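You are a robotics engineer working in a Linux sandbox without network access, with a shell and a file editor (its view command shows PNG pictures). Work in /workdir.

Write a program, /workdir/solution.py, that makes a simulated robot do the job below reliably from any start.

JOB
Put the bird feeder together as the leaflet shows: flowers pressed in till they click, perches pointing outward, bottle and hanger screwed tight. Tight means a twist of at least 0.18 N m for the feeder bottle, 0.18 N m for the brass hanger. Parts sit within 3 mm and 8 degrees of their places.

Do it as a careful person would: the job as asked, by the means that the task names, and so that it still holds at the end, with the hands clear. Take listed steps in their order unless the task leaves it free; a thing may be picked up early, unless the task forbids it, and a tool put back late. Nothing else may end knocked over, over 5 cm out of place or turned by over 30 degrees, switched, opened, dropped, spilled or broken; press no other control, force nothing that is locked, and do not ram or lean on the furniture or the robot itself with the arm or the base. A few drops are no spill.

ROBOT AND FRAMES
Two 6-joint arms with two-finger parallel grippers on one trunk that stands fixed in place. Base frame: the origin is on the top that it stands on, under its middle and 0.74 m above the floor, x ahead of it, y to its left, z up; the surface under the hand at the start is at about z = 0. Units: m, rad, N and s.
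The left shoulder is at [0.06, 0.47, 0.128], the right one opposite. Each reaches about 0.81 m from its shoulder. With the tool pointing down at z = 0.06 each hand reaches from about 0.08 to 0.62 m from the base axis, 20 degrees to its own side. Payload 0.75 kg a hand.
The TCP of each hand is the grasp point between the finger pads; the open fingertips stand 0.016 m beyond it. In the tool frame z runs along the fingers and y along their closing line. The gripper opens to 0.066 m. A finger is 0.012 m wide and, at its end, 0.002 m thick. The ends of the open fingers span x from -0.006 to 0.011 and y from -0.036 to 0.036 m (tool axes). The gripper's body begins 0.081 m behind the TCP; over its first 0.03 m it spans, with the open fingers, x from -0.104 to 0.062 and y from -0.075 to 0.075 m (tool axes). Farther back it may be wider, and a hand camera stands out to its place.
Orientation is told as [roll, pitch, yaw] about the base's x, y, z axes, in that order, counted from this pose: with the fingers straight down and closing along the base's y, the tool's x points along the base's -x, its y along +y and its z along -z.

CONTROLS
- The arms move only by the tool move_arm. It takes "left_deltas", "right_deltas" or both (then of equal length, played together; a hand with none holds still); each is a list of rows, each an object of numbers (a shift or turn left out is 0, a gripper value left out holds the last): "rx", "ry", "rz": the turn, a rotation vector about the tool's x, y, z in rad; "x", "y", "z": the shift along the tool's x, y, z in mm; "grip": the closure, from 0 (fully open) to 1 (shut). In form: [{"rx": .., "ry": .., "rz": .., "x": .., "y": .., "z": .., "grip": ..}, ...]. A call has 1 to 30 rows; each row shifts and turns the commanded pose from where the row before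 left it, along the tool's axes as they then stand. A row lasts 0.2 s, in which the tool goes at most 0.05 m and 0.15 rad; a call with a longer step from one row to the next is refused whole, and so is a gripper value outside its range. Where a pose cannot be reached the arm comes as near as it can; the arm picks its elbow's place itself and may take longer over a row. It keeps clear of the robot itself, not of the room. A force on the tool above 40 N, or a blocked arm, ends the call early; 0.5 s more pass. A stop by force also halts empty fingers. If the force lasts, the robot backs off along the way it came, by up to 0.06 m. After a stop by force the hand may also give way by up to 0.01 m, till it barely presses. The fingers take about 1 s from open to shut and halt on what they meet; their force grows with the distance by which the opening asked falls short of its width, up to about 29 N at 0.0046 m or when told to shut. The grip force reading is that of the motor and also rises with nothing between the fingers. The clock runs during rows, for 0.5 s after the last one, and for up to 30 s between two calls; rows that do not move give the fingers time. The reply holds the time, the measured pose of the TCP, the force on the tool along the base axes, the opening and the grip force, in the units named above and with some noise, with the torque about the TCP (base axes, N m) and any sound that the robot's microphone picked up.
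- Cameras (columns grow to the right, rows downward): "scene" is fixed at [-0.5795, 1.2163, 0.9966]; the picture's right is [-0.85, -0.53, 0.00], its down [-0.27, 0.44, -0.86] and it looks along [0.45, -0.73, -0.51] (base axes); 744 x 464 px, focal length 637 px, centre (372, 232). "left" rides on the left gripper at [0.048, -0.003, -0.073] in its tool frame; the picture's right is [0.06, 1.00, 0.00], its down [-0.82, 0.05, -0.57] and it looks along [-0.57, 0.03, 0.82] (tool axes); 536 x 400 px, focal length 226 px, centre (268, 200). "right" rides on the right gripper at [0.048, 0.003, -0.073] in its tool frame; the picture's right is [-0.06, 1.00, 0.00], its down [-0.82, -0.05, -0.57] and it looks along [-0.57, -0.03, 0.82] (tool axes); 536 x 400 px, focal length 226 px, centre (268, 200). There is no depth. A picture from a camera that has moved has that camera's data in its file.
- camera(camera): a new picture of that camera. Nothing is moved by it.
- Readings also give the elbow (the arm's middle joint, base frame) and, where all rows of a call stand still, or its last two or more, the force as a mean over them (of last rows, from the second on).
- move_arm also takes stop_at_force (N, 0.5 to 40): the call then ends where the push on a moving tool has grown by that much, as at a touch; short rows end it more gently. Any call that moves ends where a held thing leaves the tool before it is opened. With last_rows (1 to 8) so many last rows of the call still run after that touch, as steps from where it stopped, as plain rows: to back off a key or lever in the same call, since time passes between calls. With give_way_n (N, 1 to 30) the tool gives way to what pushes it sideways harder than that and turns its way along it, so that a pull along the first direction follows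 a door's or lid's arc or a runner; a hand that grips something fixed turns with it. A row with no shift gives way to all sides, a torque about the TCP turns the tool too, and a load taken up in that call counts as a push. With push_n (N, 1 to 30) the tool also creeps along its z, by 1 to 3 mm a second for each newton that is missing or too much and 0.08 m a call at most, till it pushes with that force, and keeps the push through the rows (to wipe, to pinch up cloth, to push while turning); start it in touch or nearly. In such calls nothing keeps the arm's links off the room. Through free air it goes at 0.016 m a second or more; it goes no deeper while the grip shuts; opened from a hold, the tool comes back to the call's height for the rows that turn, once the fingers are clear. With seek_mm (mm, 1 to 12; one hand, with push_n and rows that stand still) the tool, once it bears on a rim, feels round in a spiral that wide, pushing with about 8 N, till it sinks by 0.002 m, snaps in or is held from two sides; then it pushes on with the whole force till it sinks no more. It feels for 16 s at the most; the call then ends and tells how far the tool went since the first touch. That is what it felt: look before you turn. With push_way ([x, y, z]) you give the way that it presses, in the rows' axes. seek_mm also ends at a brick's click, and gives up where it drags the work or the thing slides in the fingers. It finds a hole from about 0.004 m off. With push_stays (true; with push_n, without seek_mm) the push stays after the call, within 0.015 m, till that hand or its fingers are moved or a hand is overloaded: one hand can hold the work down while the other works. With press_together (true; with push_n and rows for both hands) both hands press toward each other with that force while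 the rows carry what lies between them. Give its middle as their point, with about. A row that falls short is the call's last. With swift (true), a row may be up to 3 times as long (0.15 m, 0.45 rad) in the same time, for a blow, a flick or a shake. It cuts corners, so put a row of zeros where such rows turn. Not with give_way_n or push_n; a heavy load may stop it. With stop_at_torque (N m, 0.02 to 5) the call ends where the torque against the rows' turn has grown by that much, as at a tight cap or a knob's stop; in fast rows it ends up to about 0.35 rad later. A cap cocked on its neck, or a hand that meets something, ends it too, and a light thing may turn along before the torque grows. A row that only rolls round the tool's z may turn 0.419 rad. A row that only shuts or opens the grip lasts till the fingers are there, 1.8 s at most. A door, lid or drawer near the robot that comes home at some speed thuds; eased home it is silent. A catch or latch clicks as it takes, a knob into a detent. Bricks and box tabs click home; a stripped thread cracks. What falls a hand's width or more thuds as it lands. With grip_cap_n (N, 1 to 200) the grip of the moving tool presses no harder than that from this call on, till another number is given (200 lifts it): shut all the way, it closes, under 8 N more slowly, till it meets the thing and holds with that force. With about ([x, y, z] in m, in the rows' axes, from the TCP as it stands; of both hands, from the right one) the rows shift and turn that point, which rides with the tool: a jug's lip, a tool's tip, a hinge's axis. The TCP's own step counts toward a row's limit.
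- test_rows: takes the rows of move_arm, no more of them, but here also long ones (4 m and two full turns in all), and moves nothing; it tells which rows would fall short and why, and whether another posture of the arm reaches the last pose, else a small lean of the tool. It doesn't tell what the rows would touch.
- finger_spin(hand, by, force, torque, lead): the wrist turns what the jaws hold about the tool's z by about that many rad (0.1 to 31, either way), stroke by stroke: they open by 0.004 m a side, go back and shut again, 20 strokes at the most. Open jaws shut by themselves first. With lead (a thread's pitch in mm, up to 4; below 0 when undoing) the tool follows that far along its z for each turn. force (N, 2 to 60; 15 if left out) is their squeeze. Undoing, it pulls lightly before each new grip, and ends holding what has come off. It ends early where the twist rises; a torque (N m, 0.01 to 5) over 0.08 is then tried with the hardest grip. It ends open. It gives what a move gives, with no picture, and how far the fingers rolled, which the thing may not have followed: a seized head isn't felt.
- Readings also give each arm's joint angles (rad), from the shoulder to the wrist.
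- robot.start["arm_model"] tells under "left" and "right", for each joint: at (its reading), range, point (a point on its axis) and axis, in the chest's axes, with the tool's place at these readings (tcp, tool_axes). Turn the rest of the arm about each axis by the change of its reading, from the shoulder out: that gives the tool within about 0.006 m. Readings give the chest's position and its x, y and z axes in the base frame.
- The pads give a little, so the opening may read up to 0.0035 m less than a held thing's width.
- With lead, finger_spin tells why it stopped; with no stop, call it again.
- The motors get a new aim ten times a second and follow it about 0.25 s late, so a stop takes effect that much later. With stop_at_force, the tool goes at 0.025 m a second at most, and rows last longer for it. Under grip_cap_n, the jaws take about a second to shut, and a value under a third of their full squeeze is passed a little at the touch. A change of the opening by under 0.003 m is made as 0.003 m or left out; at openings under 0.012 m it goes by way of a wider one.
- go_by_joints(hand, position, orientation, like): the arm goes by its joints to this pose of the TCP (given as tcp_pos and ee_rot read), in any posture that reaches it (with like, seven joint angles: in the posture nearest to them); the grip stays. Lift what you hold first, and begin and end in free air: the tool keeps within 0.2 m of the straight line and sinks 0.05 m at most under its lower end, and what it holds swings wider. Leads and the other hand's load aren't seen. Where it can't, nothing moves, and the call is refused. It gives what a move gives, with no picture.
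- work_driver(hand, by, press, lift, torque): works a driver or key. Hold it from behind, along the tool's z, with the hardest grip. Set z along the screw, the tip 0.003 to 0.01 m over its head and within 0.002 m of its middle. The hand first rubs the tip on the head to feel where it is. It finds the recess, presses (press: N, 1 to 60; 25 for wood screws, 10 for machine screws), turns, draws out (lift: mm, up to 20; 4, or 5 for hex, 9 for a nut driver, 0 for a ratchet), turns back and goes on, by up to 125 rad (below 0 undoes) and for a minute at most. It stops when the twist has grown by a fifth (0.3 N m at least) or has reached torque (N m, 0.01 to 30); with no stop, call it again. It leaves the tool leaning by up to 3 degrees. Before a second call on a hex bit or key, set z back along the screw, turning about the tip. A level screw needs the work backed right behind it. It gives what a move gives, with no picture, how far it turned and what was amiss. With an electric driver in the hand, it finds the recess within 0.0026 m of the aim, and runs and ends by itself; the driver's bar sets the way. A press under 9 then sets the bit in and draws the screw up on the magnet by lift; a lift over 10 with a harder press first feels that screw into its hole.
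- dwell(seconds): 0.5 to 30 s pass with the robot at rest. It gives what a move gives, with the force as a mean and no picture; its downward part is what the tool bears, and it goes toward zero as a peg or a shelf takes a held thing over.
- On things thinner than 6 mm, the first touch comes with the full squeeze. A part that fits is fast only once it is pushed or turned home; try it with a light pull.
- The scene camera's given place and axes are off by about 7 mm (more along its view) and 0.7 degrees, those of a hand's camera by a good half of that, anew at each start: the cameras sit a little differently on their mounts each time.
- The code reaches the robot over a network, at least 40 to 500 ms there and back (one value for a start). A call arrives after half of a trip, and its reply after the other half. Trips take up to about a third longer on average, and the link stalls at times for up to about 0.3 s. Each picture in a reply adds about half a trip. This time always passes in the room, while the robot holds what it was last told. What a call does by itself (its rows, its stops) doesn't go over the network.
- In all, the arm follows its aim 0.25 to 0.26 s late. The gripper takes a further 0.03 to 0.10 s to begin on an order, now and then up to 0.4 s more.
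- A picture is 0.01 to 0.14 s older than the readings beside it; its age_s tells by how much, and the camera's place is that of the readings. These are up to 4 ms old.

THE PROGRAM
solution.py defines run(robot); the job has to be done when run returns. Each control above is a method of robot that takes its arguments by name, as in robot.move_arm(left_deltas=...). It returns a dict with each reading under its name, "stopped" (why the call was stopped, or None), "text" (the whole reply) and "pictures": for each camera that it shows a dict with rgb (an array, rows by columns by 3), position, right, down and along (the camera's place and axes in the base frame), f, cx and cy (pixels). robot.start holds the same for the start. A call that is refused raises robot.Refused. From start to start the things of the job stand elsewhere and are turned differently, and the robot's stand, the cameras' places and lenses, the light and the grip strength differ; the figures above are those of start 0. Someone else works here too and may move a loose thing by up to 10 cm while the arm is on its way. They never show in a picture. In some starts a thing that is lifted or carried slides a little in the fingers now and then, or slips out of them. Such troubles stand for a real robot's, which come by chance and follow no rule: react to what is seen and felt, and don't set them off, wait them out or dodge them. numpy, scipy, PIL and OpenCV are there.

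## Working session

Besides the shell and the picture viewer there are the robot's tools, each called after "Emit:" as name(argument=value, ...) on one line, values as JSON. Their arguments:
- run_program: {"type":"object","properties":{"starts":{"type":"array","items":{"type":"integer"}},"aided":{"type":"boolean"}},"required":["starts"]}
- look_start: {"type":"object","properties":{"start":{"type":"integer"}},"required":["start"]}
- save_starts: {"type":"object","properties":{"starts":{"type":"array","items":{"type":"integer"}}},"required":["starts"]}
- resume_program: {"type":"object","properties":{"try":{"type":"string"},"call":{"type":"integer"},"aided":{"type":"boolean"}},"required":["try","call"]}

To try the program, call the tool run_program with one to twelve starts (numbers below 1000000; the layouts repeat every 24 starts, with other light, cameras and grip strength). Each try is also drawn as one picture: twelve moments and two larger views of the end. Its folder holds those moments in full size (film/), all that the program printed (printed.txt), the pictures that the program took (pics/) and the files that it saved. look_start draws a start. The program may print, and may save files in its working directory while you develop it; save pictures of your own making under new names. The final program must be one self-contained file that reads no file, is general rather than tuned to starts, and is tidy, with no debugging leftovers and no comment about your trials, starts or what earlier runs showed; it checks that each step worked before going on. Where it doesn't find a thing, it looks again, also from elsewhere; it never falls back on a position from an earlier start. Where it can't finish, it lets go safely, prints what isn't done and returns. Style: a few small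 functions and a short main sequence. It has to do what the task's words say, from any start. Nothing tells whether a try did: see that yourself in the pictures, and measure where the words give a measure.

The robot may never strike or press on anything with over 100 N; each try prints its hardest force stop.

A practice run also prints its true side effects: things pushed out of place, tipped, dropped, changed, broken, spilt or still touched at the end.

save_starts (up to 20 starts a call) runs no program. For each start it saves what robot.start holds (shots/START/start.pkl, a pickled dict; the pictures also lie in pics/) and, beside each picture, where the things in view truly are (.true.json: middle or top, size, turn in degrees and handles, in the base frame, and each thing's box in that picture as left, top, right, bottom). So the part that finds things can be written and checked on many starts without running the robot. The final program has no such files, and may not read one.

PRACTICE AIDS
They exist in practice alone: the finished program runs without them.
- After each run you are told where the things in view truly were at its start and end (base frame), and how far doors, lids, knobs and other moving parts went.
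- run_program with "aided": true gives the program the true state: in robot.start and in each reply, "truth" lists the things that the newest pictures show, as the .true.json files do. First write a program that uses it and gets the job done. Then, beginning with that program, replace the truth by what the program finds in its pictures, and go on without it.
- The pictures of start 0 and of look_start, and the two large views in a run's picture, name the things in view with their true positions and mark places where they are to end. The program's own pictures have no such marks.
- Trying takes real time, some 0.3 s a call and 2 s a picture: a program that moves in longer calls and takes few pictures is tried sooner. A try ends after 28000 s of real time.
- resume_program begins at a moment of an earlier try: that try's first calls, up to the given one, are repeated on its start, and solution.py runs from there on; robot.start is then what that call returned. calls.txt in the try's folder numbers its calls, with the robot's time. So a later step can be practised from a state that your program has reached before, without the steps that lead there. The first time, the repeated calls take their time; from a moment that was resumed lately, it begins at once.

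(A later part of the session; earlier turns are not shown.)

```bash
cd /workdir && for r in 021_start0 022_start2 020_start31 024_start65 025_start33 025_start46 025_start68 026_start42 026_start43 026_start45; do echo == $r; awk '/CHECKPOINT hanger0/{f=1} f' runs/$r/out.txt | grep "regripped\|stroke\|tighten" | tail -9 | cut -c1-125; done
```

```text
== 021_start0
== 022_start2
#569 stroke [221.08 -18.42 201.66] q5 1.427 F [0.1, -0.7, 14.4] twist 0.073 open 0.0242 33.6 brace [-0.8, -0.2, 0.3]
#570 stroke [221.28 -17.82 201.17] q5 2.482 F [-4.0, -11.9, 7.5] twist 0.04 open 0.0242 32.7 brace [0.7, -0.4, 0.1]
#578 regripped [222.19 -18.32 200.4 ] q5 -2.802 F [-0.5, -2.7, 0.0] twist 0.001 open 0.0234 33.1 brace [-1.4, 0.2, 0.5]
#580 stroke [222.19 -18.92 199.59] q5 -1.759 F [1.4, 5.2, 20.2] twist 0.027 open 0.0234 32.7 brace [-0.2, 0.0, 0.0]
#581 stroke [221.99 -19.42 199.19] q5 -0.698 F [1.1, 2.3, 19.5] twist 0.048 open 0.0234 33.1 brace [0.5, -0.9, 0.6]
#582 stroke [221.39 -19.12 198.88] q5 0.363 F [4.0, 6.2, 21.0] twist 0.063 open 0.0234 33.2 brace [0.5, -0.1, -1.1]
#583 stroke [220.59 -18.72 197.88] q5 1.394 F [2.6, 5.9, 17.5] twist 0.505 open 0.0239 32.4 brace [0.6, 0.4, -0.3]
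#585 tighten [220.   -18.52 194.48] q5 1.422 F [2.2, 3.4, 26.2] twist 0.298 open 0.0239 33.3 brace [0.7, -0.1, -0.1]
#586 tighten [219.3  -18.52 193.17] q5 1.434 F [-0.2, -2.6, 21.5] twist 0.328 open 0.0239 32.9 brace [-0.8, 0.4, 0.0]
== 020_start31
#804 stroke [218.39 -23.43 201.11] q5 0.871 F [0.2, 2.4, 1.1] twist -0.228 open 0.0246 17.9 brace [-0.1, 0.0, 16.4]
#819 regripped [218.08 -22.83 202.97] q5 -2.797 F [-0.3, 0.8, 0.2] twist -0.007 open 0.025 19.6 brace [0.3, 0.9, 18.0]
#821 stroke [221.55 -20.51 203.22] q5 -2.702 F [3.9, 8.0, 0.5] twist -0.272 open 0.0238 15.7 brace [0.5, -0.1, 16.3]
#836 regripped [216.61 -25.14 200.62] q5 -2.797 F [0.2, 0.6, 0.5] twist 0.001 open 0.0246 18.9 brace [-0.3, 1.4, 18.4]
#838 stroke [219.98 -22.32 200.54] q5 -2.701 F [2.3, 7.1, 0.7] twist -0.304 open 0.0242 16.8 brace [-0.5, 0.5, 16.4]
#853 regripped [216.13 -25.74 201.59] q5 -2.796 F [4.3, 12.5, 6.7] twist -0.009 open 0.0246 19.7 brace [0.9, 0.2, 17.3]
#855 stroke [219.7  -23.92 201.45] q5 -2.69 F [5.7, 8.6, 1.3] twist -0.056 open 0.0222 11.6 brace [1.6, 2.4, 15.1]
#870 regripped [211.33 -30.95 200.92] q5 -2.798 F [-1.4, -5.6, -0.9] twist 0.018 open 0.0246 19.3 brace [0.3, 1.2, 8.7]
#872 stroke [210.63 -30.15 202.05] q5 -2.344 F [-1.9, -3.6, 0.2] twist -0.001 open 0.0226 18.4 brace [-1.5, 0.0, 7.8]
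== 024_start65
#705 stroke [247.08  26.21 197.67] q5 -0.686 F [-2.4, 7.8, 7.8] twist 0.027 open 0.0232 24.8 brace [0.2, 0.7, 0.4]
#706 stroke [245.19  25.4  197.7 ] q5 0.377 F [-3.6, 7.9, 7.5] twist 0.04 open 0.0232 24.3 brace [0.5, 0.5, -0.6]
#707 stroke [242.9   24.69 196.42] q5 1.44 F [-0.7, -5.8, 15.6] twist 0.073 open 0.0232 24.4 brace [0.0, -0.1, 0.1]
#708 stroke [243.18  26.09 196.61] q5 2.493 F [0.6, -5.0, 18.4] twist 0.048 open 0.0232 25.5 brace [-1.2, 0.2, -0.3]
#716 regripped [242.84  27.68 199.47] q5 -2.798 F [-0.4, 1.1, 0.0] twist -0.04 open 0.0245 25.4 brace [-0.1, -0.3, -0.1]
#718 stroke [244.74  27.8  198.83] q5 -1.755 F [4.6, -10.1, 18.6] twist 0.019 open 0.0242 25.5 brace [0.1, 1.0, -0.1]
#719 stroke [243.75  27.08 197.97] q5 -0.688 F [0.0, 1.3, 10.5] twist 0.037 open 0.0232 24.7 brace [-0.1, -0.2, 0.7]
#720 stroke [242.55  26.97 197.6 ] q5 0.375 F [-0.9, 1.8, 9.8] twist 0.049 open 0.0232 25.3 brace [-0.1, -0.1, -0.5]
#721 stroke [241.24  27.76 196.62] q5 1.4 F [-1.8, 0.2, 12.1] twist 0.548 open 0.0232 25.2 brace [0.0, -0.5, -0.2]
== 025_start33
#626 stroke [302.74  92.27 200.02] q5 -0.697 F [0.3, -1.8, 14.2] twist 0.042 open 0.0232 33.2 brace [-0.3, -0.5, -0.6]
#627 stroke [302.44  91.87 199.73] q5 0.362 F [6.4, -10.4, 22.5] twist 0.052 open 0.0232 32.9 brace [-0.1, 0.4, 0.8]
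#628 stroke [302.15  91.77 199.43] q5 1.421 F [1.1, -2.9, 15.9] twist -0.004 open 0.0232 33.2 brace [-0.5, 0.9, 0.8]
#629 stroke [301.95  92.17 199.24] q5 2.492 F [2.2, -4.8, 18.0] twist 0.061 open 0.0232 32.8 brace [0.4, -0.3, 0.2]
#638 regripped [302.23  92.99 198.3 ] q5 -2.793 F [-4.8, 4.4, -1.1] twist -0.041 open 0.0241 33.5 brace [-0.1, -0.2, 0.5]
#640 stroke [302.54  92.98 197.82] q5 -1.751 F [-4.9, 6.0, 7.4] twist 0.016 open 0.0241 32.5 brace [0.4, -0.2, 0.3]
#641 stroke [302.43  92.69 197.7 ] q5 -0.694 F [1.7, -2.5, 13.7] twist 0.045 open 0.0241 32.6 brace [0.0, 0.5, 0.1]
#642 stroke [301.83  92.09 197.2 ] q5 0.371 F [-1.6, 0.3, 11.8] twist 0.069 open 0.0241 33.3 brace [0.2, 1.2, 0.0]
#643 stroke [302.33  93.4  196.62] q5 1.405 F [2.6, -3.6, 15.7] twist 0.469 open 0.0238 33.1 brace [-0.4, 0.1, -0.3]
== 025_start46
#1086 stroke [283.48  42.29 199.43] q5 -0.699 F [-1.4, 0.4, 13.0] twist 0.048 open 0.0234 33.2 brace [-0.4, 0.4, -0.7]
#1087 stroke [283.99  42.49 199.23] q5 0.36 F [3.5, -6.7, 19.0] twist -0.015 open 0.0234 33.2 brace [0.3, -0.6, 0.3]
#1088 stroke [284.49  42.49 198.92] q5 1.426 F [-1.2, 0.6, 11.7] twist 0.037 open 0.0234 32.9 brace [0.0, -0.5, 0.6]
#1089 stroke [284.49  42.19 198.83] q5 2.487 F [2.5, -4.5, 15.1] twist 0.072 open 0.0234 32.9 brace [-0.1, -0.6, -0.8]
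#1096 regripped [285.1   42.49 199.03] q5 -2.805 F [-2.3, 4.4, 0.6] twist -0.003 open 0.0245 32.8 brace [0.0, -0.2, 0.2]
#1098 stroke [284.5   42.68 196.11] q5 -1.759 F [-7.0, 11.5, 3.2] twist 0.065 open 0.023 33.2 brace [-0.1, -0.8, -0.5]
#1099 stroke [284.5   42.58 195.92] q5 -0.697 F [-2.0, 2.1, 8.5] twist 0.075 open 0.023 32.9 brace [-0.7, -0.2, 0.2]
#1100 stroke [283.99  42.08 195.51] q5 0.367 F [-4.0, 4.0, 8.8] twist 0.037 open 0.023 33.2 brace [-0.3, 0.4, 0.6]
#1101 stroke [285.21  43.57 194.8 ] q5 1.402 F [-1.3, 0.8, 11.8] twist 0.534 open 0.0234 33.0 brace [-0.1, 0.1, 0.7]
== 025_start68
#1035 stroke [212.75 -69.76 198.67] q5 -0.688 F [1.5, 3.2, 14.5] twist 0.037 open 0.0232 27.9 brace [-0.6, -0.1, 0.2]
#1036 stroke [213.16 -69.86 198.16] q5 0.367 F [0.9, 3.8, 15.4] twist 0.048 open 0.0232 28.2 brace [-0.3, 0.4, -0.5]
#1037 stroke [213.16 -70.06 197.96] q5 1.428 F [1.4, 5.9, 15.9] twist 0.054 open 0.0232 28.5 brace [0.0, 0.5, 0.0]
#1038 stroke [213.07 -70.16 197.65] q5 2.486 F [1.7, 7.2, 17.8] twist 0.05 open 0.0232 28.2 brace [0.0, -0.3, -0.2]
#1044 regripped [212.77 -69.97 197.88] q5 -2.797 F [-2.3, -2.2, -0.1] twist -0.028 open 0.0241 28.2 brace [0.1, 0.1, 0.1]
#1046 stroke [213.67 -70.06 197.18] q5 -1.746 F [1.9, 4.5, 15.5] twist 0.046 open 0.0238 27.9 brace [-0.4, 0.8, 0.6]
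#1047 stroke [213.28 -70.86 196.67] q5 -0.684 F [-0.8, -4.0, 11.2] twist 0.035 open 0.0235 28.1 brace [0.4, -0.5, -0.5]
#1048 stroke [212.57 -70.87 196.35] q5 0.378 F [1.0, -3.4, 12.8] twist 0.01 open 0.0235 28.3 brace [-0.7, 0.2, 1.1]
#1049 stroke [210.95 -70.07 195.74] q5 1.412 F [2.4, 5.0, 14.3] twist 0.375 open 0.0244 27.9 brace [0.3, -0.6, 0.7]
== 026_start42
#743 stroke [230.86 -25.91 199.04] q5 -1.757 F [-1.8, -7.1, 11.6] twist 0.037 open 0.0238 32.8 brace [0.1, -0.2, -0.3]
#744 stroke [229.57 -26.91 197.37] q5 -0.698 F [-3.2, -8.9, 9.9] twist 0.046 open 0.0232 33.1 brace [0.2, -0.6, -0.1]
#745 stroke [227.28 -26.51 197.06] q5 0.365 F [-9.5, -18.5, 6.5] twist 0.046 open 0.0232 33.1 brace [0.2, -0.2, -0.6]
#746 stroke [225.28 -24.62 196.25] q5 1.432 F [-2.0, -0.6, 13.3] twist 0.06 open 0.0232 33.2 brace [0.2, -0.2, -0.1]
#747 stroke [226.97 -23.11 195.92] q5 2.491 F [-2.7, -2.9, 10.2] twist 0.018 open 0.0232 33.1 brace [-0.2, 0.2, -0.7]
#754 regripped [228.87 -25.11 200.03] q5 -2.81 F [-1.4, -4.0, -0.7] twist -0.051 open 0.0247 33.2 brace [-0.2, 0.1, -0.1]
#756 stroke [229.67 -25.5  198.25] q5 -1.753 F [-2.9, -7.0, 8.1] twist 0.046 open 0.0236 33.3 brace [-0.2, -1.0, 0.5]
#757 stroke [229.08 -26.51 197.27] q5 -0.699 F [-6.7, -13.4, 5.8] twist 0.027 open 0.0234 33.2 brace [1.1, -0.6, 1.3]
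#758 stroke [227.29 -26.11 196.37] q5 0.343 F [2.0, 6.4, 18.4] twist 0.364 open 0.0232 32.6 brace [-0.6, 0.2, 0.3]
== 026_start43
#716 stroke [317.36 -65.64 200.22] q5 -0.698 F [2.4, 6.0, 16.8] twist 0.081 open 0.0248 28.4 brace [0.1, -0.2, -0.3]
#717 stroke [317.46 -65.74 200.02] q5 0.361 F [0.1, 1.8, 12.7] twist 0.027 open 0.0248 28.6 brace [0.3, -0.4, 0.1]
#718 stroke [317.25 -65.74 199.9 ] q5 1.423 F [-5.5, -8.8, 6.8] twist 0.029 open 0.0248 28.4 brace [0.1, 0.2, 0.1]
#719 stroke [317.16 -65.84 199.58] q5 2.483 F [5.4, 9.1, 20.8] twist 0.064 open 0.0248 28.9 brace [-0.2, 0.1, 0.9]
#726 regripped [310.54 -65.25 201.14] q5 -2.795 F [5.2, 7.9, 6.6] twist 0.066 open 0.0248 29.0 brace [0.0, -0.1, 0.4]
#728 stroke [310.24 -65.85 200.65] q5 -1.749 F [2.4, 3.3, 17.7] twist 0.046 open 0.0248 28.8 brace [0.1, 0.7, -0.5]
#729 stroke [309.63 -66.15 200.42] q5 -0.687 F [-2.2, -2.6, 13.7] twist 0.034 open 0.0248 28.8 brace [0.4, -0.1, 0.6]
#730 stroke [309.03 -65.95 200.13] q5 0.367 F [-1.6, -1.2, 13.5] twist 0.079 open 0.0248 29.0 brace [-0.1, -0.2, -0.3]
#731 stroke [307.39 -64.66 196.05] q5 1.411 F [-2.9, -3.5, 9.0] twist 0.341 open 0.0242 29.2 brace [-0.1, 0.2, 0.2]
== 026_start45
#824 stroke [203.28   9.42 201.77] q5 -0.689 F [-2.7, -7.8, 11.0] twist 0.05 open 0.025 33.2 brace [0.3, -0.7, 0.9]
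#825 stroke [202.78   9.42 201.47] q5 0.368 F [-3.6, -11.3, 7.1] twist 0.029 open 0.025 32.8 brace [0.7, -0.5, -0.1]
#826 stroke [202.68   9.82 201.36] q5 1.426 F [1.9, 9.0, 20.2] twist 0.016 open 0.025 32.7 brace [0.0, -0.5, -0.2]
#827 stroke [202.98  10.12 201.06] q5 2.488 F [-4.1, -11.6, 5.5] twist 0.025 open 0.025 33.3 brace [0.3, 0.6, -0.1]
#836 regripped [204.67  12.55 201.39] q5 -2.798 F [0.5, 0.2, 0.6] twist 0.05 open 0.0242 33.1 brace [-0.1, 0.2, 0.1]
#838 stroke [205.76  10.93 200.32] q5 -1.755 F [-5.0, -17.5, 7.3] twist 0.008 open 0.0239 33.1 brace [-0.6, -1.0, 1.2]
#839 stroke [204.96  10.33 198.53] q5 -0.698 F [-7.5, -21.8, 3.9] twist 0.008 open 0.0234 33.1 brace [-0.1, 0.8, -0.8]
#840 stroke [202.97  11.53 197.61] q5 0.37 F [-2.9, -9.4, 10.4] twist 0.043 open 0.0231 33.4 brace [0.7, -1.6, 0.2]
#841 stroke [201.18  13.13 196.29] q5 1.405 F [-1.1, 2.4, 15.3] twist 0.412 open 0.0234 33.1 brace [0.5, 0.4, -0.1]
```

```bash
cd /workdir && for r in 021_start0 022_start2 020_start31 024_start65 024_start52 025_start33 025_start46 025_start68 026_start42 026_start43 026_start45; do echo == $r; awk '/CHECKPOINT bottle0/{f=1} /CHECKPOINT moat0/{f=0} f' runs/$r/out.txt | grep "regripped\|stroke\|tighten" | tail -3 | cut -c1-125; done; cat runs/02[456]*/out.txt | grep stroke | awk '{for(i=1;i<=NF;i++) if($i=="twist" && $(i+1)<0.15){s+=$(i+1);q+=$(i+1)^2;n++}} END{print n,s/n,sqrt(q/n-(s/n)^2)}'; for r in runs/02[456]*; do grep stroke $r/out.txt | awk -v r=$r '{for(i=1;i<=NF;i++) if($i=="twist" && $(i+1)<0.15){s+=$(i+1);q+=$(i+1)^2;n++}} END{if(n)print r,n,s/n,sqrt(q/n-(s/n)^2)}'; done
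```

```text
== 021_start0
== 022_start2
#403 stroke [225.74 -12.42 143.22] q5 -0.693 F [-1.4, -6.8, 12.1] twist 0.019 open 0.0564 32.8 brace [-0.1, 0.6, 0.9]
#404 stroke [224.15 -12.22 142.72] q5 0.318 F [-1.3, -8.2, 11.4] twist 0.847 open 0.0564 32.8 brace [1.0, -0.1, -0.3]
#406 tighten [224.14 -12.32 142.52] q5 0.338 F [6.2, 11.3, 34.0] twist 0.726 open 0.0564 32.8 brace [0.6, -0.4, 0.1]
== 020_start31
#451 stroke [223.61 -17.34 147.09] q5 2.788 F [6.7, -21.4, 2.5] twist 0.056 open 0.0566 9.0 brace [0.2, -0.4, 18.2]
#458 regripped [223.02 -17.73 147.19] q5 -2.799 F [1.9, -4.6, -0.5] twist -0.025 open 0.0569 9.3 brace [0.8, -0.1, 19.1]
#460 stroke [219.93 -17.74 144.63] q5 0.013 F [-1.3, -5.1, 3.9] twist -0.342 open 0.0569 9.5 brace [0.8, 0.7, 17.6]
== 024_start65
#549 stroke [250.16  19.48 143.69] q5 -1.757 F [-1.6, 4.8, 12.3] twist 0.046 open 0.0561 19.1 brace [-0.3, -0.3, 0.1]
#550 stroke [250.16  19.48 143.29] q5 -0.696 F [2.3, -4.3, 16.6] twist 0.079 open 0.0561 19.2 brace [-0.1, 0.1, -0.4]
#551 stroke [250.95  20.17 142.5 ] q5 0.333 F [-4.2, 8.8, 10.7] twist 0.607 open 0.0564 19.0 brace [-0.5, -0.2, 0.5]
== 024_start52
#502 stroke [231.84 -17.65 144.66] q5 -1.737 F [6.5, 14.0, 21.6] twist 0.043 open 0.0567 18.2 brace [-0.1, -0.8, -0.2]
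#503 stroke [232.24 -17.35 144.26] q5 -0.686 F [0.4, -1.8, 12.2] twist 0.06 open 0.0567 18.0 brace [0.0, -0.5, 0.2]
#504 stroke [231.94 -18.85 142.24] q5 0.35 F [0.1, -2.0, 10.7] twist 0.52 open 0.0563 19.3 brace [-0.5, -0.6, -0.1]
== 025_start33
#488 stroke [302.08  88.92 143.77] q5 -1.755 F [0.5, -1.5, 14.4] twist -0.028 open 0.0569 17.8 brace [-0.3, 0.5, -0.1]
#489 stroke [302.28  88.71 143.28] q5 -0.698 F [7.9, -11.4, 22.1] twist 0.034 open 0.0569 17.8 brace [-0.4, -0.9, 0.0]
#490 stroke [303.58  90.62 142.4 ] q5 0.333 F [-3.1, 7.2, 10.3] twist 0.571 open 0.0569 17.9 brace [-0.7, 0.3, -0.9]
== 025_start46
#909 stroke [283.67  40.38 143.13] q5 -1.755 F [-3.5, 6.2, 11.6] twist 0.041 open 0.0563 18.2 brace [-0.5, 0.2, -0.4]
#910 stroke [283.77  40.58 142.72] q5 -0.699 F [-0.8, 2.2, 13.5] twist 0.052 open 0.0563 18.1 brace [0.5, -0.2, 0.4]
#911 stroke [284.28  41.27 141.3 ] q5 0.339 F [2.3, -3.0, 12.2] twist 0.498 open 0.0563 18.3 brace [-0.1, 0.0, 0.1]
== 025_start68
#830 stroke [214.04 -69.19 143.62] q5 -1.75 F [-0.8, -4.4, 12.7] twist 0.051 open 0.0565 16.8 brace [-0.1, 0.7, 0.1]
#831 stroke [212.85 -70.3  142.98] q5 -0.691 F [2.6, 3.0, 19.9] twist 0.048 open 0.0565 16.2 brace [0.4, -0.3, 0.2]
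#832 stroke [211.93 -69.4  141.99] q5 0.34 F [4.5, 4.7, 14.5] twist 0.361 open 0.0565 16.9 brace [0.2, -0.4, 0.2]
== 026_start42
#601 stroke [229.48 -25.34 143.55] q5 -1.757 F [-4.5, -9.8, 8.6] twist 0.015 open 0.0563 19.6 brace [-0.3, -0.8, 0.5]
#602 stroke [228.99 -25.74 143.06] q5 -0.696 F [0.1, 2.0, 14.4] twist 0.024 open 0.0562 18.6 brace [0.4, 0.2, 0.2]
#603 stroke [228.49 -25.74 142.26] q5 0.332 F [4.5, 9.1, 18.1] twist 0.614 open 0.0565 19.8 brace [-0.3, 0.2, 0.6]
== 026_start43
#545 stroke [318.91 -61.23 143.63] q5 -1.76 F [-3.3, -3.6, 11.0] twist 0.068 open 0.057 17.2 brace [0.0, -0.2, 0.0]
#546 stroke [319.5  -60.83 143.03] q5 -0.697 F [0.3, 1.1, 12.9] twist 0.059 open 0.057 17.1 brace [-0.1, 0.3, 0.3]
#547 stroke [318.61 -63.24 141.81] q5 0.335 F [5.4, 7.1, 17.2] twist 0.431 open 0.0573 17.4 brace [0.0, -0.5, -0.9]
== 026_start45
#676 stroke [201.    11.45 143.55] q5 -1.753 F [0.9, -2.1, 13.4] twist 0.005 open 0.0569 18.5 brace [1.5, -0.3, 0.4]
#677 stroke [200.9   11.15 143.05] q5 -0.692 F [1.0, -3.1, 14.8] twist 0.074 open 0.0569 18.5 brace [-0.8, 0.0, -0.4]
#678 stroke [200.5   12.14 141.34] q5 0.338 F [1.9, -4.5, 13.2] twist 0.393 open 0.0572 18.9 brace [0.2, -0.6, 0.3]
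251 0.0426853 0.0234256
runs/024_start52 12 0.058 0.0209801
runs/024_start65 30 0.0473333 0.0229221
runs/025_start33 30 0.0344667 0.0242607
runs/025_start46 30 0.0396667 0.0253828
runs/025_start68 30 0.0444667 0.0191132
runs/026_start42 29 0.0437241 0.0202295
runs/026_start43 30 0.0393333 0.0226559
runs/026_start45 30 0.0405333 0.0261173
runs/026_start47 30 0.0458667 0.0218704
```

```bash
cd /workdir && wc -l src/*.py && cat src/a_geom.py src/b_arm.py
```

```text
  102 src/a_geom.py
  248 src/b_arm.py
  201 src/c_vision.py
  138 src/d_parts.py
  300 src/e_world.py
  209 src/f_look.py
  101 src/g_plan.py
  152 src/h_handle.py
  199 src/i_fit.py
  152 src/j_job.py
 1802 total
"""Put the bird feeder together with two arms, guided by their hand cameras.

Poses are 4x4 matrices in the base frame; shapes are lists of convex point sets.
"""
import copy
import functools
import itertools

import cv2
import numpy as np
from scipy.optimize import least_squares
from scipy.spatial import ConvexHull
from scipy.spatial.transform import Rotation

MM = 0.001
DEG = np.pi / 180
X, Y, Z = np.eye(3)
inv = np.linalg.inv
norm = np.linalg.norm


class Trouble(Exception):
    """A step could not be done."""


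class Setback(Trouble):
    """One try at a step failed; it may be tried again."""


class Blocked(Setback):
    """A part cannot be gripped or brought to its goal as things lie."""


# ---------------------------------------------------------------- geometry

def pose(shift=(0, 0, 0), turn=(0, 0, 0)):
    """Pose, or stack of poses, from shifts and rotation vectors."""
    shift, turn = np.broadcast_arrays(np.asarray(shift, float), np.asarray(turn, float))
    T = np.zeros(shift.shape[:-1] + (4, 4))
    R = Rotation.from_rotvec(turn.reshape(-1, 3).copy()).as_matrix()
    T[..., :3, :3], T[..., :3, 3], T[..., 3, 3] = R.reshape(T[..., :3, :3].shape), shift, 1
    return T


def turned(axis, angle):
    return pose(turn=np.multiply.outer(angle, axis))


def raised(T, height):
    return pose(height * Z) @ T


def rotvec(T):
    return Rotation.from_matrix(T[..., :3, :3]).as_rotvec()


def apply(T, points):
    return points @ np.swapaxes(T[..., :3, :3], -1, -2) + (
        T[..., None, :3, 3] if np.ndim(points) > 1 else T[..., :3, 3])


def tilt(T):
    return np.arccos(np.clip(T[..., 2, 2], -1, 1))


def ramp(x, zero, one):
    return np.clip((x - zero) / (one - zero), 0, 1)


def around(n):
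    return np.arange(n) * 2 * np.pi / n


def lathe(*profile, n=24):
    """Solid of revolution through (radius, height) pairs in mm."""
    a, grow = around(n), 1 + (np.pi / n) ** 2 / 3
    return MM * np.vstack([np.c_[grow * r * np.cos(a), grow * r * np.sin(a), np.full(n, z)]
                           for r, z in profile])


def ring(*profile, n=24):
    rims = lathe(*profile, n=n).reshape(-1, n, 3)
    return [rims[:, [i - 1, i]].reshape(-1, 3) for i in range(n)]


def box(xs, ys, zs):
    """Box between limits in mm."""
    return MM * np.array([(x, y, z) for x in xs for y in ys for z in zs], float)


def skin(pieces, spacing):
    """Points spread over the surface of a shape."""
    points = []
    for piece in pieces:
        for corners in piece[ConvexHull(piece).simplices]:
            n = int(norm(corners - np.roll(corners, 1, 0), axis=1).max() / spacing * 2) + 1
            mix = [(i, j, n - i - j) for i in range(n + 1) for j in range(n + 1 - i)]
            points.append(np.array(mix) / n @ corners)
    points = np.vstack(pieces + points)
    return points[np.unique(np.round(points / spacing), axis=0, return_index=True)[1]]


# ---------------------------------------------------------------- arms

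DOWN = turned(Y, np.pi)                 # the tool's axes at roll = pitch = yaw = 0
UPPER_ARM = np.array([0.05955, 0, 0.3])
FOREARM, HAND = 0.3, 0.1998
LOWEST = np.array([-2.9, -1.7, 0.1, -2.6, 0.25, -2.9])
HIGHEST = np.array([2.9, 1.15, 2.9, 2.6, 2.1, 2.9])
STRETCH = 0.598                         # farthest the wrist is sent from the shoulder
SLIP = np.array([2, 3, 4, 5, 5, 5]) * 0.001     # the least that each joint moves by
STIFFNESS = np.array([150, 275, 240, 50, 50, 15])   # of the joints, in N m per rad
DRAG = 8.5                              # more upward force than the joints' friction accounts for
WIDEST = 0.066


def finger(side, opening):
    """One finger in the tool's axes: its blade and its root."""
    blade = MM * np.array([(-2, 0, 16.4), (9, 0, 16.4), (-2, 2, 16.4), (9, 2, 16.4),
                           (-21, 5, -38), (19, 5, -38), (-21, 26, -38), (19, 26, -38)])
    root = box((-26, 26), (6, 34), (-60, -38))
    return [(piece + Y * opening / 2) * (1, side, 1) for piece in (blade, root)]


def chain(q):
    """Poses of the elbow, the wrist and the TCP from the shoulder, for joint angles q."""
    q = np.moveaxis(q, -1, 0)
    elbow = (turned(Z, q[0]) @ turned(Y, q[1]) @ pose(UPPER_ARM) @ turned(Y, q[2] - np.pi / 2))
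    wrist = elbow @ pose(FOREARM * X) @ turned(X, q[3]) @ turned(Y, q[4])
    return elbow, wrist, wrist @ turned(X, q[5]) @ pose(HAND * X, np.pi / 2 * Y)


def lag(q, way):
    """How far the soft joints rest from their aim after moving the given way."""
    elbow, wrist, tool = chain(q)
    lever = [(T[..., :2, 3] * np.stack([np.cos(q[..., 0]), np.sin(q[..., 0])], -1)).sum(-1)
             for T in (elbow, wrist, tool)]
    load = 7.0 * lever[0] + 6.4 * lever[1] + 3.2 * lever[2]
    sag, band = np.zeros(q.shape), np.zeros(q.shape) + (3, 7.5, 7, 3.5, 4, 3.5)
    sag[..., 1], sag[..., 2] = 3.9 + 2.95 * load, 8
    band[..., 1] += 1.95 * np.abs(load)
    return 0.001 * (sag - way * band)


class Arm:
    """One arm. Its readings are off by constant joint offsets, which calibrate() finds."""
    residue = np.eye(4)     # what was rounded off the last row
    played = 0              # rows since the last move by the joints

    def __init__(self, robot, name):
        self.robot, self.name = robot, name
        side = 1 if name == "right" else -1
        self.signs = np.array([side, 1, 1, side, 1, side])
        self.base = pose((0.06, -0.47 * side, 0.128))
        self.home = pose((0.3, -0.47 * side, 0.3)) @ DOWN
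        self.offset = np.zeros(6)
        self.trim = np.zeros(6)         # learnt part of each joint's lag
        self.held, self.heard = None, ""
        self.other = None
        self.balance = np.float32(1)    # colour balance of its camera
        self.read(robot.start)
        self.aim, self.aim_known = self.reading, False
        self.given_mount = inv(self.tool) @ camera_pose(robot.start["pictures"][name])
        self.mount = self.given_mount

    def forward(self, q):
        return self.base @ chain(q)[2]

    def inverse(self, T, stretch=STRETCH):
        """Joint angles for tool poses, and how far within the arm's limits they lie."""
        wrist = T[..., :3, 3] - HAND * T[..., :3, 2] - self.base[:3, 3]
        span, upper = norm(wrist, axis=-1), norm(UPPER_ARM)
        kink = np.arctan2(UPPER_ARM[0], UPPER_ARM[2])
        d = np.clip(span, 0.05, stretch)
        q0 = np.arctan2(wrist[..., 1], wrist[..., 0])
        q1 = (np.arccos(wrist[..., 2] / span) - kink
              - np.arccos((upper ** 2 + d ** 2 - FOREARM ** 2) / (2 * upper * d)))
        q2 = kink + np.arccos((d ** 2 - upper ** 2 - FOREARM ** 2) / (2 * upper * FOREARM))
        M = turned(Y, np.pi / 2 - q1 - q2) @ turned(Z, -q0) @ T @ turned(Y, -np.pi / 2)
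        q = np.stack([q0, q1, q2, np.arctan2(M[..., 1, 0], -M[..., 2, 0]),
                      np.arccos(np.clip(M[..., 0, 0], -1, 1)),
                      np.arctan2(M[..., 0, 1], M[..., 0, 2])], -1)
        room = np.minimum(q - self.offset - LOWEST, HIGHEST + self.offset - q).min(-1)
        return q, np.minimum(room, 10 * np.minimum(STRETCH - span, span - 0.17))

    def joints_read(self, T):
        return self.inverse(T, 0.6055)[0]

    def read(self, reply):
        turn = Rotation.from_euler("xyz", reply[self.name + "_ee_rot"]).as_rotvec()
        self.reading = self.joints_read(pose(reply[self.name + "_tcp_pos"], turn) @ DOWN)
        self.opening = reply[self.name + "_opening"]
        self.reply = reply

    @property
    def q(self):
        return self.reading + self.offset

    @property
    def tool(self):
        return self.forward(self.q)

    def rows(self, rows, **options):
        """Play rows; False if they ended early, after which neither arm's aim is known."""
        reply = self.robot.move_arm(**{self.name + "_deltas": rows}, **options)
        self.heard += reply.get("heard") or ""
        self.played += len(rows)
        ended = reply["stopped"] or "out of reach" in reply["text"]
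        for arm in (self, self.other):
            arm.read(reply)
            if ended:
                arm.aim, arm.aim_known = arm.reading, False
        if self.held and self.opening < self.held.width - 3.5 * MM:
            part = self.held.part
            part.T, part.support = part.kind.grounded(self.tool @ self.held.T), 0
            self.held = None
            raise Setback(f"the {part.kind.name} slipped out of the fingers")
        return not ended

    @property
    def twist(self):
        """The torque against a forward roll of the tool."""
        return -self.forward(self.reading)[:3, 2] @ self.reply[self.name + "_torque"]

    def roll(self, angle):
        """Turn the last joint to an angle."""
        n = int(abs(angle - self.aim[5]) / 0.41) + 1
        step = round(float(angle - self.aim[5]) / n, 3)
        self.aim = np.r_[self.aim[:5], self.aim[5] + n * step]
        self.rows([{"rz": step}] * n)

    def grip(self, opening, force=200):
        if abs(opening - self.opening) > 1.5 * MM:
            closure = float(np.clip(1 - opening / WIDEST, 0, 1))
            self.rows([{"grip": closure}, {}], grip_cap_n=force)

    def row(self, step):
        """A step as a row of round numbers, so that the aim does not drift."""
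        step = self.residue @ step
        shift, turn = step[:3, 3].round(4), rotvec(step).round(3)
        self.residue = inv(pose(shift, turn)) @ step
        return dict(zip(("x", "y", "z", "rx", "ry", "rz"), np.r_[shift / MM, turn].round(3).tolist()))

    def play(self, aims):
        """Command a series of joint readings; False if the move was stopped."""
        rows = []
        for aim in np.clip(aims, LOWEST - 0.03, HIGHEST + 0.03):
            for n in itertools.count(2):
                poses = self.forward(np.linspace(self.aim, aim, n))
                steps = inv(poses[:-1]) @ poses[1:]
                if max(norm(steps[:, :3, 3], axis=1)) < 0.048 and max(norm(rotvec(steps), axis=1)) < 0.145:
                    break
            rows += map(self.row, steps)
            self.aim = aim
        rows.append({})
        return all(self.rows(rows[i:i + 30]) for i in range(0, len(rows), 30))

    def aims(self, path, boost=0.0):
        """What to command for a series of true joint angles: each joint is led by its lag."""
        way = np.clip(np.diff(path, axis=0, prepend=[self.q]) / 0.0004, -1, 1)
        return path - self.offset - lag(path, way) - self.trim + way * boost

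    def follow(self, path, boost=0.0):
        """Move through true joint angles and come to rest."""
        aims = self.aims(np.vstack([path, path[-1]]), boost)
        return self.play(np.insert(aims, -1, aims[-2], 0))

    def glide(self, goal, step=0.012):
        """Move the tool straight to a pose, by steps of the given length."""
        start = self.tool
        move = inv(start) @ goal
        n = int(max(norm(move[:3, 3]), 0.2 * norm(rotvec(move))) / step) + 1
        t = np.arange(1, n + 1)[:, None] / n
        return self.follow(self.inverse(start @ pose(t * move[:3, 3], t * rotvec(move)))[0])

    def sink(self, depth):
        """Go down step by step, till something holds the hand up; gives how much is left to go."""
        start, left = self.tool, [depth]
        path = self.inverse(pose(-np.outer(np.arange(0.002, depth + 0.007, 0.002), Z)) @ start)[0]
        for aim in self.aims(path):
            free = self.play([aim])
            left.append(depth + (self.tool - start)[2, 3])
            stuck = len(left) > 2 and left[-3] - left[-1] < 1 * MM
            if not free or left[-1] < 1 * MM or (stuck and self.reply[self.name + "_ft_force"][2] > DRAG):
                break
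        return left[-1]

    def stir(self, radius):
        """Strain the wrist once round a circle, so that a peg which rests on a rim slips in."""
        circle = radius * np.c_[np.cos(around(8)), np.sin(around(8))]
        steps = np.zeros((10, 6))
        steps[:9, 3:5] = circle[[*range(8), 0]] @ np.linalg.pinv(self.jacobian()[:2, 3:5], 0.2).T
        self.play(self.aim + steps)

    def bear(self, force):
        """Bear straight down on what the hand touches; 0 takes the strain out of the joints."""
        aim = self.aims((self.q - force * self.jacobian()[2] / STIFFNESS)[None])[0]
        if self.aim_known:
            self.play(np.linspace(self.aim, np.r_[aim[:5], self.aim[5]], 2 + int(force / 7))[1:])

    def miss(self, goal):
        move = inv(self.tool) @ goal
        return max(norm(move[:3, 3]), 0.04 * norm(rotvec(move)))

    def jacobian(self):
        """Shift and turn of the tool, in the base's axes, for a small move of each joint."""
        tool, moved = self.tool, self.forward(self.q + 1e-4 * np.eye(6))
        return np.c_[(moved - tool)[:, :3, 3], rotvec(moved @ inv(tool))].T / 1e-4

    def settle(self, goal, aside=1.2 * MM, above=1.5 * MM, tries=8):
        """Nudge the tool onto a pose. The joints slip in jumps, so as few as possible move."""
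        scale = 1 / np.array([aside, aside, above, 0.02, 0.02, 0.02])
        boost = np.zeros(6)
        for _ in range(tries):
            q, tool = self.q, self.tool
            error = scale * np.r_[(goal - tool)[:3, 3], rotvec(goal @ inv(tool))]
            if max(norm(error[:2]), *np.abs(error[2:])) < 1:
                return True
            J, choices = scale[:, None] * self.jacobian(), []
            for used in list(itertools.product((0, 1), repeat=6))[1:]:
                step = np.linalg.lstsq(J * used, error, rcond=None)[0] * used
                step = np.sign(step) * np.maximum(np.abs(step), SLIP)
                choices.append((norm(error - J @ step) ** 2 + norm(J * used * SLIP * 0.7) ** 2, step))
            step = min(choices, key=lambda choice: choice[0])[1]
            if not self.follow(q + step[None], boost):
                break
            stuck = np.abs(self.q - q) < 0.3 * np.abs(step)
            boost = np.where(stuck, boost + 0.002, 0)
            self.trim += 0.25 * np.clip(self.q - q - step, -0.01, 0.01) * ~stuck
        return False

    def jump(self, q):
        """Go by the joints, which also makes the commanded pose known."""
        aim = q - self.offset - lag(q, np.clip((q - self.q) / 0.01, -1, 1))
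        T = self.forward(aim)
        angles = Rotation.from_matrix((T @ DOWN)[:3, :3]).as_euler("xyz")
        try:
            self.read(self.robot.go_by_joints(
                hand=self.name, position=T[:3, 3].tolist(), orientation=angles.tolist(),
                like=np.insert(aim * self.signs, 2, 0).tolist()))
        except self.robot.Refused:
            self.follow(q[None])
            return
        self.aim_known, self.played = not self.reply["stopped"], 0
        self.aim = aim if self.aim_known else self.reading

    def picture(self):
        return Picture(self, self.robot.camera(camera=self.name)["pictures"][self.name])
```

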